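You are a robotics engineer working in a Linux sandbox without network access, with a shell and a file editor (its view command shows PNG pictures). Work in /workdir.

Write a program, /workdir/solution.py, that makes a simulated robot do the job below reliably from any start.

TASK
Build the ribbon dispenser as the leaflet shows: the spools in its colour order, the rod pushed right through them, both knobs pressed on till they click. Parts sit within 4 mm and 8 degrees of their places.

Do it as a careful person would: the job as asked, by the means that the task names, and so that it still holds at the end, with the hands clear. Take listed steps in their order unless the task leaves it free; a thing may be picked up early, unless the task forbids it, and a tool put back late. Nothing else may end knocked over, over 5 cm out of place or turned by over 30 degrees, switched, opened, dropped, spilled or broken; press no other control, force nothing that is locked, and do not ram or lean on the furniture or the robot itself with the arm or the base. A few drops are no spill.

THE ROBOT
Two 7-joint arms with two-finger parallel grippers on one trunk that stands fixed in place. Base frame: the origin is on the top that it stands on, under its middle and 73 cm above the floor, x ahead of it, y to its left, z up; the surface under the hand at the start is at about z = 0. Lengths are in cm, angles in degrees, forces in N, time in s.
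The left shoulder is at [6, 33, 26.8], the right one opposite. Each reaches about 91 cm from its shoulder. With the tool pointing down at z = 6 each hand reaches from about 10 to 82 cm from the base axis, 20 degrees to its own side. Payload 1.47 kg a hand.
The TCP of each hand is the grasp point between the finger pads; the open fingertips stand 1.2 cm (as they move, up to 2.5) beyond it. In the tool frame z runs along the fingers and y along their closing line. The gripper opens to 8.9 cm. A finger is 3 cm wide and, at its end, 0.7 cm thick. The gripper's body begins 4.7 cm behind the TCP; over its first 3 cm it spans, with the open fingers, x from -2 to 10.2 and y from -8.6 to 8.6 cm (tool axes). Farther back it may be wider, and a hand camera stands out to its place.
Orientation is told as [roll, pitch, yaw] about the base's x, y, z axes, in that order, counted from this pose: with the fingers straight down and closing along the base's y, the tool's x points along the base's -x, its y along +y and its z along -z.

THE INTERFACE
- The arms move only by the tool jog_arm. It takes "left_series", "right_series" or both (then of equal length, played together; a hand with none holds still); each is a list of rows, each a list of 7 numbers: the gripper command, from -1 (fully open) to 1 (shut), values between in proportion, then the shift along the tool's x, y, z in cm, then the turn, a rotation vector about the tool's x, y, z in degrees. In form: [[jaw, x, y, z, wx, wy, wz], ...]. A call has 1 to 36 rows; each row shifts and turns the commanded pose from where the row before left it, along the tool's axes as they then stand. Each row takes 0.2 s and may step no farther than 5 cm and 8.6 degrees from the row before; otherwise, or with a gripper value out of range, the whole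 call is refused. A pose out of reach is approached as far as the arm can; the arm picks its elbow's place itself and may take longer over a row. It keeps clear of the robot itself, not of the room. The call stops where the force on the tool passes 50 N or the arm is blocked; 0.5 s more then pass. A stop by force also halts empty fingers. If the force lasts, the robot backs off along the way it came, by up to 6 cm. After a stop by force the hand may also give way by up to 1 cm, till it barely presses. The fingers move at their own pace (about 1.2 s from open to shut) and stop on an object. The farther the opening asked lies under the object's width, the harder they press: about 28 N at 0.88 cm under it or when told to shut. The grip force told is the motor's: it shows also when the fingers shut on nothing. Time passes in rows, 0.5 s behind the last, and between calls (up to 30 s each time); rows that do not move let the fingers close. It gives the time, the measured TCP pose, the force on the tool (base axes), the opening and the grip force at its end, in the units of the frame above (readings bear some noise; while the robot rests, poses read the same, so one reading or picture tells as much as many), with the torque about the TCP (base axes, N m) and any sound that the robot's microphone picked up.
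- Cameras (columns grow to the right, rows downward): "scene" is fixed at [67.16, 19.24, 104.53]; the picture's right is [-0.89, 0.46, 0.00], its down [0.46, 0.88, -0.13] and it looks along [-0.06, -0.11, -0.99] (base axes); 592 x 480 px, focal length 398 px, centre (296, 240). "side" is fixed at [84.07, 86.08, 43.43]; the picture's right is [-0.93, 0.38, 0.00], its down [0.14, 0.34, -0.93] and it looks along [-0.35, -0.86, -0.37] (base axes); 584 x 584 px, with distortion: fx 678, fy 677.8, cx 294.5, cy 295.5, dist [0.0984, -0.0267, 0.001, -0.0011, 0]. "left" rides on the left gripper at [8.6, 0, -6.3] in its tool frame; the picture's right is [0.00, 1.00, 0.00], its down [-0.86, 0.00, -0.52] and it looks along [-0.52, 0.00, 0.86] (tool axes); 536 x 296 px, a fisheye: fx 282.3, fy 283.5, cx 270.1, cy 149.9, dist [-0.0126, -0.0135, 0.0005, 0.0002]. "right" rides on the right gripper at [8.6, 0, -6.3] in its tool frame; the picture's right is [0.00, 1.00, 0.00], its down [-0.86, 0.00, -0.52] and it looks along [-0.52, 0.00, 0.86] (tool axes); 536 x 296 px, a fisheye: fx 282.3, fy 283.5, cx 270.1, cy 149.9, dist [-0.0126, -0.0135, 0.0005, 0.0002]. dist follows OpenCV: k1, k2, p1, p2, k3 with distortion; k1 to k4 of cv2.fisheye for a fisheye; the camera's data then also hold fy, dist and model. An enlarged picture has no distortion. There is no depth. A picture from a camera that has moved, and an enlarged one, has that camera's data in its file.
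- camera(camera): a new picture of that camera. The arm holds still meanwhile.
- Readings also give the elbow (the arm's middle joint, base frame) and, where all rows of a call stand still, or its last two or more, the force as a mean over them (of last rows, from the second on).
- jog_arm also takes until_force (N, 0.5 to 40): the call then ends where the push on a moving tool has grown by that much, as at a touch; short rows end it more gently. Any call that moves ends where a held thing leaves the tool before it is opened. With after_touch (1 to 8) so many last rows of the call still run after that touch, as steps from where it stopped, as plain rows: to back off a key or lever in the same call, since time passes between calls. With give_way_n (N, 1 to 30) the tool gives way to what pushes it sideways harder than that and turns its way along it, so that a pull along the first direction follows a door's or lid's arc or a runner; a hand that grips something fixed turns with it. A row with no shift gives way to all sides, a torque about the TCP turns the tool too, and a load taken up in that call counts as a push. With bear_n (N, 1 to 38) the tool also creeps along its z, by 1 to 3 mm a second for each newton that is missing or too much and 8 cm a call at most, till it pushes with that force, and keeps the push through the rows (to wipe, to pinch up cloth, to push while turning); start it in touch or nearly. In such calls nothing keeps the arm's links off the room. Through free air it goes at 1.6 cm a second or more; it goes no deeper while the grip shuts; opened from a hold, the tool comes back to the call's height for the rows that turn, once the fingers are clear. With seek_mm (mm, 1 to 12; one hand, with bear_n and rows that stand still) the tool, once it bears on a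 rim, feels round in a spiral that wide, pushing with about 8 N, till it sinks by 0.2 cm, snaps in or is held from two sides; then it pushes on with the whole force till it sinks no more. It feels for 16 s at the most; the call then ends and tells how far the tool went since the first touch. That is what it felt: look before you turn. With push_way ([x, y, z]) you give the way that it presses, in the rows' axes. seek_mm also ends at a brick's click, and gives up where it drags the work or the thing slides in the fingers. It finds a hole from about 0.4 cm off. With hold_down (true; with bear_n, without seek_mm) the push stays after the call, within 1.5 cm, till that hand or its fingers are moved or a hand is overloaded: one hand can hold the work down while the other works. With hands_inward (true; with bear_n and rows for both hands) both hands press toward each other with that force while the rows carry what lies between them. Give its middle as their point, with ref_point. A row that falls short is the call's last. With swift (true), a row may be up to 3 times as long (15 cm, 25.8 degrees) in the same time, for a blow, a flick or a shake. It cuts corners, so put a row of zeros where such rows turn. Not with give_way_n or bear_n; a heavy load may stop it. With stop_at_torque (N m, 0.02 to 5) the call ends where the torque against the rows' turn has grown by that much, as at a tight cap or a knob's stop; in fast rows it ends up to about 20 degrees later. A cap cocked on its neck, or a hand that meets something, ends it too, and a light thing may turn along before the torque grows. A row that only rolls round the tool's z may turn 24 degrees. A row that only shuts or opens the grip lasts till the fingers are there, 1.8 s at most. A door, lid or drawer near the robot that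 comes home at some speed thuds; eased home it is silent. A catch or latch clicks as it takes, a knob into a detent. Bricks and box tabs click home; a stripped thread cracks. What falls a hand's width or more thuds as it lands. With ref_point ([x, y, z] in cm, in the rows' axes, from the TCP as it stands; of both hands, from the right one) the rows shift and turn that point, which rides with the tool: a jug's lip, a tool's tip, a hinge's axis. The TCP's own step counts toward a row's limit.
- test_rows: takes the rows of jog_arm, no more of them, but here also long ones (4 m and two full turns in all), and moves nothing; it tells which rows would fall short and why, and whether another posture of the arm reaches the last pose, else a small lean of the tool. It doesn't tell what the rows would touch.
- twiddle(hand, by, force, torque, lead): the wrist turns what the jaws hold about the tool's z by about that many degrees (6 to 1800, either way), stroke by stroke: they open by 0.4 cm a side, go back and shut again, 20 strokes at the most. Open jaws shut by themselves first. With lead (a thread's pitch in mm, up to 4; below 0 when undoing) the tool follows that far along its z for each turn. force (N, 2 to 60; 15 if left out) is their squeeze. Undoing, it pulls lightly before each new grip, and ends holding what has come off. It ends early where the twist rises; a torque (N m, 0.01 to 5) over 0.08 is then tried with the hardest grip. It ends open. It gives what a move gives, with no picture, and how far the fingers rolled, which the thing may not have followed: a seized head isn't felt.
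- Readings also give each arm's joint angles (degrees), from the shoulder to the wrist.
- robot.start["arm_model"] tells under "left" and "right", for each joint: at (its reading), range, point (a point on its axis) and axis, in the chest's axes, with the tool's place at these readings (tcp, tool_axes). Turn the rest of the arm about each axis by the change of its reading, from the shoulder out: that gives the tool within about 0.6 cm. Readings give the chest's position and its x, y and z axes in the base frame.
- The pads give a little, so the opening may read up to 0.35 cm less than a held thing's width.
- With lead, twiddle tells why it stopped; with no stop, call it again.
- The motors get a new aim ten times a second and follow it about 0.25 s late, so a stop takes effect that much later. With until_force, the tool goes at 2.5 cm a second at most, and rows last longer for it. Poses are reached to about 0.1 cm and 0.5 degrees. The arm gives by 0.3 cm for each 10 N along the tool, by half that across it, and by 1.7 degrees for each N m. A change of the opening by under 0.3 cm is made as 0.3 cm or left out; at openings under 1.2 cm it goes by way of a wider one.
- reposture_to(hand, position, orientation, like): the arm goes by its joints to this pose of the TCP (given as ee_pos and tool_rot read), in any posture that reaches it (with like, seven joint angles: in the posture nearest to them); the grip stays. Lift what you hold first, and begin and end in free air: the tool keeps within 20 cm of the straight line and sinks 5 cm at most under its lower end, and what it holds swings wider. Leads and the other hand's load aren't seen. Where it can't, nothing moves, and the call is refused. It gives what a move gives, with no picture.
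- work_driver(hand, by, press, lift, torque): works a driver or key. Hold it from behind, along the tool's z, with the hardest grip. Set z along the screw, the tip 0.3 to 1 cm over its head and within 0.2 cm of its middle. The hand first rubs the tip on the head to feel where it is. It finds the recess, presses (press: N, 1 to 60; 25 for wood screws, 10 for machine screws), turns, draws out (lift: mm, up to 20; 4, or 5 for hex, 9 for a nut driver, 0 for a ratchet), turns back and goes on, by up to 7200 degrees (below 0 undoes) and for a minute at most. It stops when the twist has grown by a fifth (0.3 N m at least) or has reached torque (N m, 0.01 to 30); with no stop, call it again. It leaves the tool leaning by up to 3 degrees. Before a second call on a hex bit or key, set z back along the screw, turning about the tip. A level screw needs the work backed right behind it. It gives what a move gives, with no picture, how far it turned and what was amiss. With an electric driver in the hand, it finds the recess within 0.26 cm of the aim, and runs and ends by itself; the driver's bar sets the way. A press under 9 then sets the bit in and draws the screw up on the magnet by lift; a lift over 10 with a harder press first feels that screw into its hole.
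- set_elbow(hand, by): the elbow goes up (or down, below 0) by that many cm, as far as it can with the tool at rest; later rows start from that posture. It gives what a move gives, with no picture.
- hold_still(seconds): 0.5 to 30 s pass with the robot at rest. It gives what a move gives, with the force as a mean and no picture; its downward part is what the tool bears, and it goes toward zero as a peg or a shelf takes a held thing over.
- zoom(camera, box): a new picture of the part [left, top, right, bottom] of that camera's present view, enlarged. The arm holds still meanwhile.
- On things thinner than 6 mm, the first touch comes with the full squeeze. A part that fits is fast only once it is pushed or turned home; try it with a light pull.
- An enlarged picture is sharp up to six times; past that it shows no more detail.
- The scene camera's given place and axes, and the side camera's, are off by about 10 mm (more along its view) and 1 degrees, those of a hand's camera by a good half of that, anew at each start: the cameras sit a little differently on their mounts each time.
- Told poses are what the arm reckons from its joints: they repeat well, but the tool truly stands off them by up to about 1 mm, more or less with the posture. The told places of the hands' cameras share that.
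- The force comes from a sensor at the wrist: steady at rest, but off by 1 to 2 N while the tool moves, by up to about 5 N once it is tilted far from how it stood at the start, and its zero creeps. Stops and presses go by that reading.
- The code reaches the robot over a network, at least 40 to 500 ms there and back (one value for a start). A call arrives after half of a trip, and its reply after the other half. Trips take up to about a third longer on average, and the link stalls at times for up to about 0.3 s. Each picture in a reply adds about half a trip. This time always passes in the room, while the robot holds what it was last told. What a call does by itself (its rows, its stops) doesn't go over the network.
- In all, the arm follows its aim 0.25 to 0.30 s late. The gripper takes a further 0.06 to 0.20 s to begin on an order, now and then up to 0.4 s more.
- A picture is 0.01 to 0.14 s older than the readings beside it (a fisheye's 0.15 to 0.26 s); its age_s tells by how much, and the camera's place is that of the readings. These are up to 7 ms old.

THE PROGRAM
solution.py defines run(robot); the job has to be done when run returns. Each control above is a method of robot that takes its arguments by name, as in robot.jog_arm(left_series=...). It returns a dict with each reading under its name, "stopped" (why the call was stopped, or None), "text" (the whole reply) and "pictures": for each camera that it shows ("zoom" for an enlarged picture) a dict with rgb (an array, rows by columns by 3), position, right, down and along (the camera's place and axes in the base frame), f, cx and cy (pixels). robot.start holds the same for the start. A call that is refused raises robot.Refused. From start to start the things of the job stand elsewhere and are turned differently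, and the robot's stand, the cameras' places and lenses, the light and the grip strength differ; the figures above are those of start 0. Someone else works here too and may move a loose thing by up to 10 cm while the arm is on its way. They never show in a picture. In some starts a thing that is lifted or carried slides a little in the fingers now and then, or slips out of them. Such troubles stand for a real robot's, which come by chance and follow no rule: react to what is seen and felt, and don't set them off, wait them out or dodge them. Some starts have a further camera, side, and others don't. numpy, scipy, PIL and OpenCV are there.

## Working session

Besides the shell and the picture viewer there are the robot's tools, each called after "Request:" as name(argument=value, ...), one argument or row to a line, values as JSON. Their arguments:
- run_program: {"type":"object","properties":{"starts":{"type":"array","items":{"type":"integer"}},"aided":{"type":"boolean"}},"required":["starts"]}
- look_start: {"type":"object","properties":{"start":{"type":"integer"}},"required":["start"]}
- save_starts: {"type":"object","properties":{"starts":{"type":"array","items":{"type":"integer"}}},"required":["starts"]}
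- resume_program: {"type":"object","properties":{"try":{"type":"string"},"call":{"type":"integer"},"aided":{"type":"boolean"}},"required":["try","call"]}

Start 0 reads:
t: 0.0
left_ee_pos: [39.41, 34.32, 31.05]
left_tool_rot: [0.0, -0.1, 0.0]
left_contact_force: [0.0, 0.0, 0.0]
left_ft_torque: [0.0, 0.0, 0.0]
left_width: 8.88
left_gripper_force: 0.0
left_joint angles: [58.7, -43.6, -43.0, 128.2, -28.1, 87.0, -153.7]
left_elbow: [0.0, 49.79, 50.69]
right_ee_pos: [45.99, -5.03, 36.07]
right_tool_rot: [0.0, 0.0, 0.0]
right_contact_force: [0.0, 0.0, 0.0]
right_ft_torque: [0.0, 0.0, 0.0]
right_width: 8.88
right_gripper_force: 0.1
right_joint angles: [26.9, 2.3, 8.2, 92.4, -0.3, 85.3, -144.8]
right_elbow: [11.32, -29.39, 55.9]
chest position: [0.0, 0.01, 26.79]
chest axes: [[1.0, 0.0, 0.0], [0.0, 1.0, 0.0], [0.0, 0.0, 1.0]]
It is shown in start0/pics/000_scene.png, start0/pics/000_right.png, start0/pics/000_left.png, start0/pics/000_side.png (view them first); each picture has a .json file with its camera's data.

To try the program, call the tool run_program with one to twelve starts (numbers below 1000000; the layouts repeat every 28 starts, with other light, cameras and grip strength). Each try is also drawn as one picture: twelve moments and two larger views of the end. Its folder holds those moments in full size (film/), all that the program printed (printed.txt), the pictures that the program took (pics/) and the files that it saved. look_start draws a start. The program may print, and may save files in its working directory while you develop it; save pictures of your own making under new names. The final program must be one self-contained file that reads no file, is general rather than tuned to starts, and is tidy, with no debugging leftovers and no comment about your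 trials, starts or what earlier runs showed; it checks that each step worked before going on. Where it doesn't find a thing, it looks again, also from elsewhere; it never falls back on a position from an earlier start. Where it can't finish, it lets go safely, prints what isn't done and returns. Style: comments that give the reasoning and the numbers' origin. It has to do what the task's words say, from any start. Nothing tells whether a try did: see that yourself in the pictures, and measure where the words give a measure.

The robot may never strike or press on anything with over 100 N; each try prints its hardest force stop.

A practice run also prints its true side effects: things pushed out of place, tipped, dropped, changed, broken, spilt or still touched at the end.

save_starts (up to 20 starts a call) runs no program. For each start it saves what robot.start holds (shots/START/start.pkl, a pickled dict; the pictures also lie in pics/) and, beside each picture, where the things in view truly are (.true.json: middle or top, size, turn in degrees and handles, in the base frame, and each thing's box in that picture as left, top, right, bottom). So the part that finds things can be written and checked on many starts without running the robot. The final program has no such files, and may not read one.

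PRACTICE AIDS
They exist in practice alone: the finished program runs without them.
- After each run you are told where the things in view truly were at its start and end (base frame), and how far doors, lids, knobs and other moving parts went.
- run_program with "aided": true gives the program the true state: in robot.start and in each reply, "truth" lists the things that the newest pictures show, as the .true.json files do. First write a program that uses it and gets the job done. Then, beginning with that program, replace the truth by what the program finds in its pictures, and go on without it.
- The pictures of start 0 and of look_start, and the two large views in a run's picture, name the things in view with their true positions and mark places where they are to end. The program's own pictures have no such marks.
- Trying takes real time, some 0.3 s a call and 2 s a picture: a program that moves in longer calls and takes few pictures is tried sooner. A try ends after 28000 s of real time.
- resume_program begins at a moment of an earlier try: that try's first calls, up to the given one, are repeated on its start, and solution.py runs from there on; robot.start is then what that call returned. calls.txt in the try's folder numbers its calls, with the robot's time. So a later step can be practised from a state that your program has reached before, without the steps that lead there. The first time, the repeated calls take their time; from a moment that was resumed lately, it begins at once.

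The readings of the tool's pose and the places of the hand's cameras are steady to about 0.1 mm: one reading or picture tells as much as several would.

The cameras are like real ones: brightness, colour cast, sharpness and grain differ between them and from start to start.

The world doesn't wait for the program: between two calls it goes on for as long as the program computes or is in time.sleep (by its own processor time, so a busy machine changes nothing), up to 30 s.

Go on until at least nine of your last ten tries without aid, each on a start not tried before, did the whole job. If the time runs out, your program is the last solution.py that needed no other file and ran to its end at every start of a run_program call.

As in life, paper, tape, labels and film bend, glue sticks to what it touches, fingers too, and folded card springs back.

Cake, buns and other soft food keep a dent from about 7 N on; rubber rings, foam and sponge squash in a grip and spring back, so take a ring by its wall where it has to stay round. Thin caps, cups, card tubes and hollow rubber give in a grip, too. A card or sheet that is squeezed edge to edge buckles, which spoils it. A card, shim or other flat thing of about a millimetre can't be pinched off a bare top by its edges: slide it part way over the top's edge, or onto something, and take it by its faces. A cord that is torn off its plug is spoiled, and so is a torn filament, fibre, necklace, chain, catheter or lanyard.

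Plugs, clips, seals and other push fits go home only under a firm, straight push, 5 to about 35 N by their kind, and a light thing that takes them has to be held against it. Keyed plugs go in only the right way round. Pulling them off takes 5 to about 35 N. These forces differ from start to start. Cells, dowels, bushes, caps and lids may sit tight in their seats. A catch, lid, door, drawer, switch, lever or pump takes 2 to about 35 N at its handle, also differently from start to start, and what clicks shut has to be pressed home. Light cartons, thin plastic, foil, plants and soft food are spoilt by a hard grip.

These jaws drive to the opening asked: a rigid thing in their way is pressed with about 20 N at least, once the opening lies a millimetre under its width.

```bash
cd /workdir; ls -laR . | head -50; for f in start0/pics/*.json; do echo $f; cat $f; echo; done
```

```text
.:
total 16
drwxr-xr-x  4 agent agent 4096 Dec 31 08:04 .
drwxr-xr-x 22 root  root  4096 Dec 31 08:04 ..
drwxr-xr-x  2 agent agent 4096 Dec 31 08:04 pics
drwxr-xr-x  3 agent agent 4096 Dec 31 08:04 start0

./pics:
total 8
drwxr-xr-x 2 agent agent 4096 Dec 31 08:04 .
drwxr-xr-x 4 agent agent 4096 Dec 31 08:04 ..

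./start0:
total 12
drwxr-xr-x 3 agent agent 4096 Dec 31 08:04 .
drwxr-xr-x 4 agent agent 4096 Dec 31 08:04 ..
drwxr-xr-x 2 agent agent 4096 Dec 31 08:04 pics

./start0/pics:
total 1388
drwxr-xr-x 2 agent agent   4096 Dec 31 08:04 .
drwxr-xr-x 3 agent agent   4096 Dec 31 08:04 ..
-rw-r--r-- 1 agent agent    268 Jan  1  1970 000_left.json
-rw-r--r-- 1 agent agent 229730 Jan  1  1970 000_left.png
-rw-r--r-- 1 agent agent    266 Jan  1  1970 000_right.json
-rw-r--r-- 1 agent agent 214990 Jan  1  1970 000_right.png
-rw-r--r-- 1 agent agent    195 Jan  1  1970 000_scene.json
-rw-r--r-- 1 agent agent 483185 Jan  1  1970 000_scene.png
-rw-r--r-- 1 agent agent    273 Jan  1  1970 000_side.json
-rw-r--r-- 1 agent agent 462431 Jan  1  1970 000_side.png
start0/pics/000_left.json
{"position": [30.83, 34.25, 37.4], "right": [-0.0015, 1.0, 0.0002], "down": [0.8552, 0.0012, 0.5184], "along": [0.5184, 0.0009, -0.8552], "f": 282.3, "cx": 270.1, "cy": 149.9, "fy": 283.5, "dist": [-0.0126, -0.0135, 0.0005, 0.0002], "model": "fisheye", "age_s": 0.174}
start0/pics/000_right.json
{"position": [37.32, -4.96, 42.41], "right": [-0.0009, 1.0, 0.0013], "down": [0.8557, 0.0, 0.5175], "along": [0.5175, 0.0016, -0.8557], "f": 282.3, "cx": 270.1, "cy": 149.9, "fy": 283.5, "dist": [-0.0126, -0.0135, 0.0005, 0.0002], "model": "fisheye", "age_s": 0.175}
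start0/pics/000_scene.json
{"position": [67.16, 19.24, 104.53], "right": [-0.8868, 0.4621, 0.0], "down": [0.4585, 0.8799, -0.1251], "along": [-0.0578, -0.111, -0.9921], "f": 398.4, "cx": 296.0, "cy": 240.0, "age_s": 0.122}
start0/pics/000_side.json
{"position": [84.07, 86.08, 43.43], "right": [-0.9268, 0.3755, 0.0], "down": [0.1381, 0.3409, -0.9299], "along": [-0.3492, -0.8618, -0.3679], "f": 678.0, "cx": 294.5, "cy": 295.5, "fy": 677.8, "dist": [0.0984, -0.0267, 0.001, -0.0011, 0], "model": "radial", "age_s": 0.128}
```

View /workdir/start0/pics/000_scene.png

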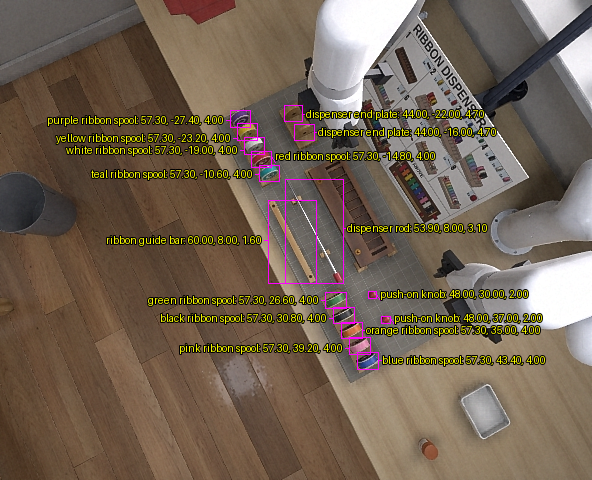

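View /workdir/start0/pics/000_right.png

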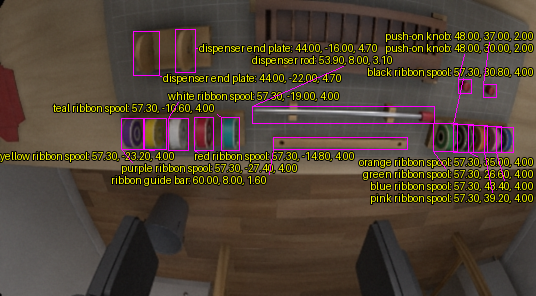

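View /workdir/start0/pics/000_left.png

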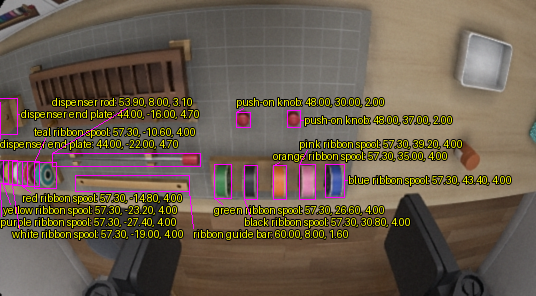

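View /workdir/start0/pics/000_side.png

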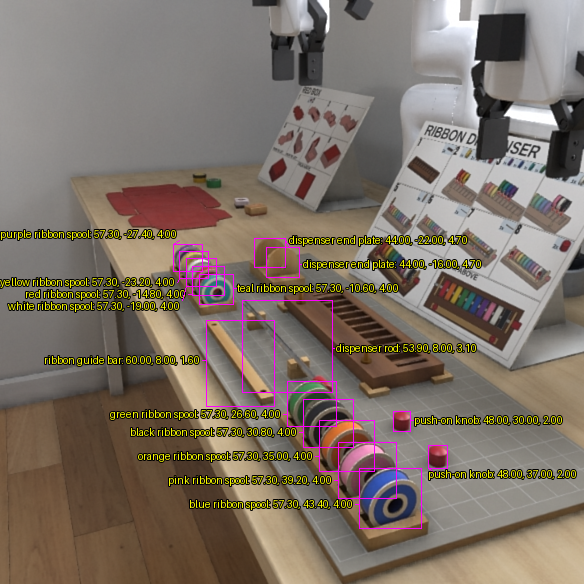

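Request:
save_starts(
  starts=[0,1,2,3,4,5,6,7,8,9,10,11,12,13],
)

```text
shots/0: start.pkl, pics/000_scene.true.json, pics/000_right.true.json, pics/000_left.true.json, pics/000_side.true.json
shots/1: start.pkl, pics/000_scene.true.json, pics/000_right.true.json, pics/000_left.true.json, pics/000_side.true.json
shots/2: start.pkl, pics/000_scene.true.json, pics/000_right.true.json, pics/000_left.true.json, pics/000_side.true.json
shots/3: start.pkl, pics/000_scene.true.json, pics/000_right.true.json, pics/000_left.true.json, pics/000_side.true.json
shots/4: start.pkl, pics/000_scene.true.json, pics/000_right.true.json, pics/000_left.true.json, pics/000_side.true.json
shots/5: start.pkl, pics/000_scene.true.json, pics/000_right.true.json, pics/000_left.true.json, pics/000_side.true.json
shots/6: start.pkl, pics/000_scene.true.json, pics/000_right.true.json, pics/000_left.true.json, pics/000_side.true.json
shots/7: start.pkl, pics/000_scene.true.json, pics/000_right.true.json, pics/000_left.true.json, pics/000_side.true.json
shots/8: start.pkl, pics/000_scene.true.json, pics/000_right.true.json, pics/000_left.true.json, pics/000_side.true.json
shots/9: start.pkl, pics/000_scene.true.json, pics/000_right.true.json, pics/000_left.true.json, pics/000_side.true.json
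shots/10: start.pkl, pics/000_scene.true.json, pics/000_right.true.json, pics/000_left.true.json, pics/000_side.true.json
shots/11: start.pkl, pics/000_scene.true.json, pics/000_right.true.json, pics/000_left.true.json, pics/000_side.true.json
shots/12: start.pkl, pics/000_scene.true.json, pics/000_right.true.json, pics/000_left.true.json, pics/000_side.true.json
shots/13: start.pkl, pics/000_scene.true.json, pics/000_right.true.json, pics/000_left.true.json, pics/000_side.true.json
```

```bash
cd /workdir; nproc; free -g; python3 -c "import cv2,scipy,numpy,sys;print(cv2.__version__,scipy.__version__,numpy.__version__,sys.version)"; pip list 2>/dev/null | head -50
```

```text
2
               total        used        free      shared  buff/cache   available
Mem:               3           0           3           0           0           3
Swap:              0           0           0
4.12.0 1.16.1 2.3.5 3.13.15 (main, Aug  5 2026, 12:25:43) [GCC 15.3.0]
```

Request:
save_starts(
  starts=[14,15,16,17,18,19,20,21,22,23,24,25,26,27],
)

```text
shots/14: start.pkl, pics/000_scene.true.json, pics/000_right.true.json, pics/000_left.true.json, pics/000_side.true.json
shots/15: start.pkl, pics/000_scene.true.json, pics/000_right.true.json, pics/000_left.true.json, pics/000_side.true.json
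shots/16: start.pkl, pics/000_scene.true.json, pics/000_right.true.json, pics/000_left.true.json, pics/000_side.true.json
shots/17: start.pkl, pics/000_scene.true.json, pics/000_right.true.json, pics/000_left.true.json, pics/000_side.true.json
shots/18: start.pkl, pics/000_scene.true.json, pics/000_right.true.json, pics/000_left.true.json, pics/000_side.true.json
shots/19: start.pkl, pics/000_scene.true.json, pics/000_right.true.json, pics/000_left.true.json, pics/000_side.true.json
shots/20: start.pkl, pics/000_scene.true.json, pics/000_right.true.json, pics/000_left.true.json, pics/000_side.true.json
shots/21: start.pkl, pics/000_scene.true.json, pics/000_right.true.json, pics/000_left.true.json, pics/000_side.true.json
shots/22: start.pkl, pics/000_scene.true.json, pics/000_right.true.json, pics/000_left.true.json, pics/000_side.true.json
shots/23: start.pkl, pics/000_scene.true.json, pics/000_right.true.json, pics/000_left.true.json, pics/000_side.true.json
shots/24: start.pkl, pics/000_scene.true.json, pics/000_right.true.json, pics/000_left.true.json, pics/000_side.true.json
shots/25: start.pkl, pics/000_scene.true.json, pics/000_right.true.json, pics/000_left.true.json, pics/000_side.true.json
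shots/26: start.pkl, pics/000_scene.true.json, pics/000_right.true.json, pics/000_left.true.json, pics/000_side.true.json
shots/27: start.pkl, pics/000_scene.true.json, pics/000_right.true.json, pics/000_left.true.json, pics/000_side.true.json
```

```bash
cd /workdir; ls shots/0/pics; cat shots/0/pics/000_scene.true.json; python3 -c "
import pickle
d=pickle.load(open('shots/0/start.pkl','rb'))
for k,v in d.items():
    if k=='pictures':
        for c,p in v.items(): print(c,{a:(b if a!='rgb' else b.shape) for a,b in p.items()})
    else: print(k,v)
"
```

```text
000_left.json
000_left.png
000_left.true.json
000_right.json
000_right.png
000_right.true.json
000_scene.json
000_scene.png
000_scene.true.json
000_side.json
000_side.png
000_side.true.json
{"time_s": 0.0, "things": [{"name": "dispenser end plate", "centre": [44.0, -22.0, 4.7], "size": [0.6, 5.6, 6.4], "yaw": 90.0, "tilt": 0, "foot_top_z": [1.6, 7.9], "box": [284, 105, 302, 121]}, {"name": "dispenser end plate", "centre": [44.0, -16.0, 4.7], "size": [0.6, 5.6, 6.4], "yaw": 90.0, "tilt": 0, "foot_top_z": [1.6, 7.9], "box": [294, 124, 314, 140]}, {"name": "red ribbon spool", "centre": [57.3, -14.8, 4.0], "size": [1.8, 5.0, 5.0], "yaw": 90.0, "tilt": 6, "foot_top_z": [1.3, 6.7], "box": [251, 151, 271, 167]}, {"name": "orange ribbon spool", "centre": [57.3, 35.0, 4.0], "size": [1.8, 5.0, 5.0], "yaw": 90.0, "tilt": 6, "foot_top_z": [1.3, 6.7], "box": [341, 322, 362, 338]}, {"name": "yellow ribbon spool", "centre": [57.3, -23.2, 4.0], "size": [1.8, 5.0, 5.0], "yaw": 90.0, "tilt": 6, "foot_top_z": [1.3, 6.7], "box": [237, 123, 257, 140]}, {"name": "green ribbon spool", "centre": [57.3, 26.6, 4.0], "size": [1.8, 5.0, 5.0], "yaw": 90.0, "tilt": 6, "foot_top_z": [1.3, 6.7], "box": [325, 292, 346, 308]}, {"name": "teal ribbon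 spool", "centre": [57.3, -10.6, 4.0], "size": [1.8, 5.0, 5.0], "yaw": 90.0, "tilt": 6, "foot_top_z": [1.3, 6.7], "box": [259, 165, 279, 181]}, {"name": "blue ribbon spool", "centre": [57.3, 43.4, 4.0], "size": [1.8, 5.0, 5.0], "yaw": 90.0, "tilt": 6, "foot_top_z": [1.3, 6.7], "box": [357, 352, 378, 369]}, {"name": "purple ribbon spool", "centre": [57.3, -27.4, 4.0], "size": [1.8, 5.0, 5.0], "yaw": 90.0, "tilt": 6, "foot_top_z": [1.3, 6.7], "box": [230, 110, 250, 127]}, {"name": "pink ribbon spool", "centre": [57.3, 39.2, 4.0], "size": [1.8, 5.0, 5.0], "yaw": 90.0, "tilt": 6, "foot_top_z": [1.3, 6.7], "box": [349, 337, 370, 354]}, {"name": "white ribbon spool", "centre": [57.3, -19.0, 4.0], "size": [1.8, 5.0, 5.0], "yaw": 90.0, "tilt": 6, "foot_top_z": [1.3, 6.7], "box": [244, 137, 264, 154]}, {"name": "black ribbon spool", "centre": [57.3, 30.8, 4.0], "size": [1.8, 5.0, 5.0], "yaw": 90.0, "tilt": 6, "foot_top_z": [1.3, 6.7], "box": [333, 307, 354, 323]}, {"name": "dispenser rod", "centre": [53.9, 8.0, 3.1], "size": [30.3, 1.8, 1.8], "yaw": 90.0, "tilt": 9, "foot_top_z": [2.1, 4.1], "box": [285, 179, 343, 283]}, {"name": "ribbon guide bar", "centre": [60.0, 8.0, 1.6], "size": [24.0, 1.6, 1.0], "yaw": 90.0, "tilt": 0, "foot_top_z": [1.1, 2.1], "box": [268, 200, 316, 283]}, {"name": "push-on knob", "centre": [48.0, 30.0, 2.0], "size": [1.8, 1.8, 1.7], "yaw": 90.0, "tilt": 0, "foot_top_z": [1.1, 2.8], "box": [368, 291, 376, 298]}, {"name": "push-on knob", "centre": [48.0, 37.0, 2.0], "size": [1.8, 1.8, 1.7], "yaw": 90.0, "tilt": 0, "foot_top_z": [1.1, 2.8], "box": [381, 316, 390, 323]}]}stopped None
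text t: 0.0
left_ee_pos: [39.41, 34.32, 31.05]
left_tool_rot: [0.0, -0.1, 0.0]
left_contact_force: [0.0, 0.0, 0.0]
left_ft_torque: [0.0, 0.0, 0.0]
left_width: 8.88
left_gripper_force: 0.0
left_joint angles: [58.7, -43.6, -43.0, 128.2, -28.1, 87.0, -153.7]
left_elbow: [0.0, 49.79, 50.69]
right_ee_pos: [45.99, -5.03, 36.07]
right_tool_rot: [0.0, 0.0, 0.0]
right_contact_force: [0.0, 0.0, 0.0]
right_ft_torque: [0.0, 0.0, 0.0]
right_width: 8.88
right_gripper_force: 0.1
right_joint angles: [26.9, 2.3, 8.2, 92.4, -0.3, 85.3, -144.8]
right_elbow: [11.32, -29.39, 55.9]
chest position: [0.0, 0.01, 26.79]
chest axes: [[1.0, 0.0, 0.0], [0.0, 1.0, 0.0], [0.0, 0.0, 1.0]]
t 0.0
left_ee_pos [39.41, 34.32, 31.05]
left_tool_rot [0.0, -0.1, 0.0]
left_contact_force [0.0, 0.0, 0.0]
left_ft_torque [0.0, 0.0, 0.0]
left_width 8.88
left_gripper_force 0.0
left_joint angles [58.7, -43.6, -43.0, 128.2, -28.1, 87.0, -153.7]
left_elbow [0.0, 49.79, 50.69]
right_ee_pos [45.99, -5.03, 36.07]
right_tool_rot [0.0, 0.0, 0.0]
right_contact_force [0.0, 0.0, 0.0]
right_ft_torque [0.0, 0.0, 0.0]
right_width 8.88
right_gripper_force 0.1
right_joint angles [26.9, 2.3, 8.2, 92.4, -0.3, 85.3, -144.8]
right_elbow [11.32, -29.39, 55.9]
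chest position [0.0, 0.01, 26.79]
chest axes [[1.0, 0.0, 0.0], [0.0, 1.0, 0.0], [0.0, 0.0, 1.0]]
scene {'position': array([ 67.16,  19.24, 104.53]), 'right': array([-0.8868,  0.4621,  0.    ]), 'down': array([ 0.4585,  0.8799, -0.1251]), 'along': array([-0.0578, -0.111 , -0.9921]), 'f': 398.4, 'cx': 296.0, 'cy': 240.0, 'age_s': 0.122, 'rgb': (480, 592, 3)}
right {'position': array([37.32, -4.96, 42.41]), 'right': array([-9.0e-04,  1.0e+00,  1.3e-03]), 'down': array([0.8557, 0.    , 0.5175]), 'along': array([ 0.5175,  0.0016, -0.8557]), 'f': 282.3, 'cx': 270.1, 'cy': 149.9, 'fy': 283.5, 'dist': array([-0.0126, -0.0135,  0.0005,  0.0002]), 'model': 'fisheye', 'age_s': 0.175, 'rgb': (296, 536, 3)}
left {'position': array([30.83, 34.25, 37.4 ]), 'right': array([-1.5e-03,  1.0e+00,  2.0e-04]), 'down': array([0.8552, 0.0012, 0.5184]), 'along': array([ 0.5184,  0.0009, -0.8552]), 'f': 282.3, 'cx': 270.1, 'cy': 149.9, 'fy': 283.5, 'dist': array([-0.0126, -0.0135,  0.0005,  0.0002]), 'model': 'fisheye', 'age_s': 0.174, 'rgb': (296, 536, 3)}
side {'position': array([84.07, 86.08, 43.43]), 'right': array([-0.9268,  0.3755,  0.    ]), 'down': array([ 0.1381,  0.3409, -0.9299]), 'along': array([-0.3492, -0.8618, -0.3679]), 'f': 678.0, 'cx': 294.5, 'cy': 295.5, 'fy': 677.8, 'dist': array([ 0.0984, -0.0267,  0.001 , -0.0011,  0.    ]), 'model': 'radial', 'age_s': 0.128, 'rgb': (584, 584, 3)}
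arm_model {'left': {'at': [58.74, -43.64, -42.96, 128.23, -28.09, 87.01, -153.68], 'range': [[-175.0, 175.0], [-116.0, 118.0], [-175.0, 175.0], [-3.0, 181.0], [-175.0, 175.0], [-95.0, 178.0], [-175.0, 175.0]], 'point': [[6.0, 33.0, 0.0], [6.0, 33.0, 0.0], [-4.49, 50.28, 21.21], [0.01, 49.76, 23.86], [32.6, 37.71, 28.94], [32.6, 37.71, 28.94], [39.42, 34.33, 19.25]], 'axis': [[0.0, 0.0, -1.0], [0.8548, 0.5189, 0.0], [0.3581, -0.5899, -0.7237], [0.3697, 0.8014, -0.4703], [-0.8951, 0.443, 0.0511], [0.4436, 0.8963, -0.0001], [-0.0009, 0.0005, 1.0]], 'slides': [False, False, False, False, False, False, False], 'tcp': [39.43, 34.32, 4.27], 'tool_axes': [[-1.0, 0.0002, -0.0009], [0.0002, 1.0, -0.0005], [0.0009, -0.0005, -1.0]]}, 'right': {'at': [26.94, 2.3, 8.24, 92.43, -0.29, 85.27, -144.77], 'range': [[-175.0, 175.0], [-116.0, 118.0], [-175.0, 175.0], [-3.0, 181.0], [-175.0, 175.0], [-95.0, 178.0], [-175.0, 175.0]], 'point': [[6.0, -33.0, 0.0], [6.0, -33.0, 0.0], [7.05, -32.47, 29.28], [11.34, -29.44, 29.07], [39.78, -9.44, 33.99], [39.78, -9.44, 33.99], [45.99, -5.05, 24.29]], 'axis': [[0.0, 0.0, 1.0], [-0.453, 0.8915, 0.0], [0.0358, 0.0182, 0.9992], [-0.576, 0.8174, 0.0058], [0.8144, 0.5745, -0.082], [-0.5764, 0.8172, 0.0006], [-0.0001, 0.0007, -1.0]], 'slides': [False, False, False, False, False, False, False], 'tcp': [45.98, -5.04, 9.31], 'tool_axes': [[-1.0, 0.0007, 0.0001], [0.0007, 1.0, 0.0007], [-0.0001, 0.0007, -1.0]]}}
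```

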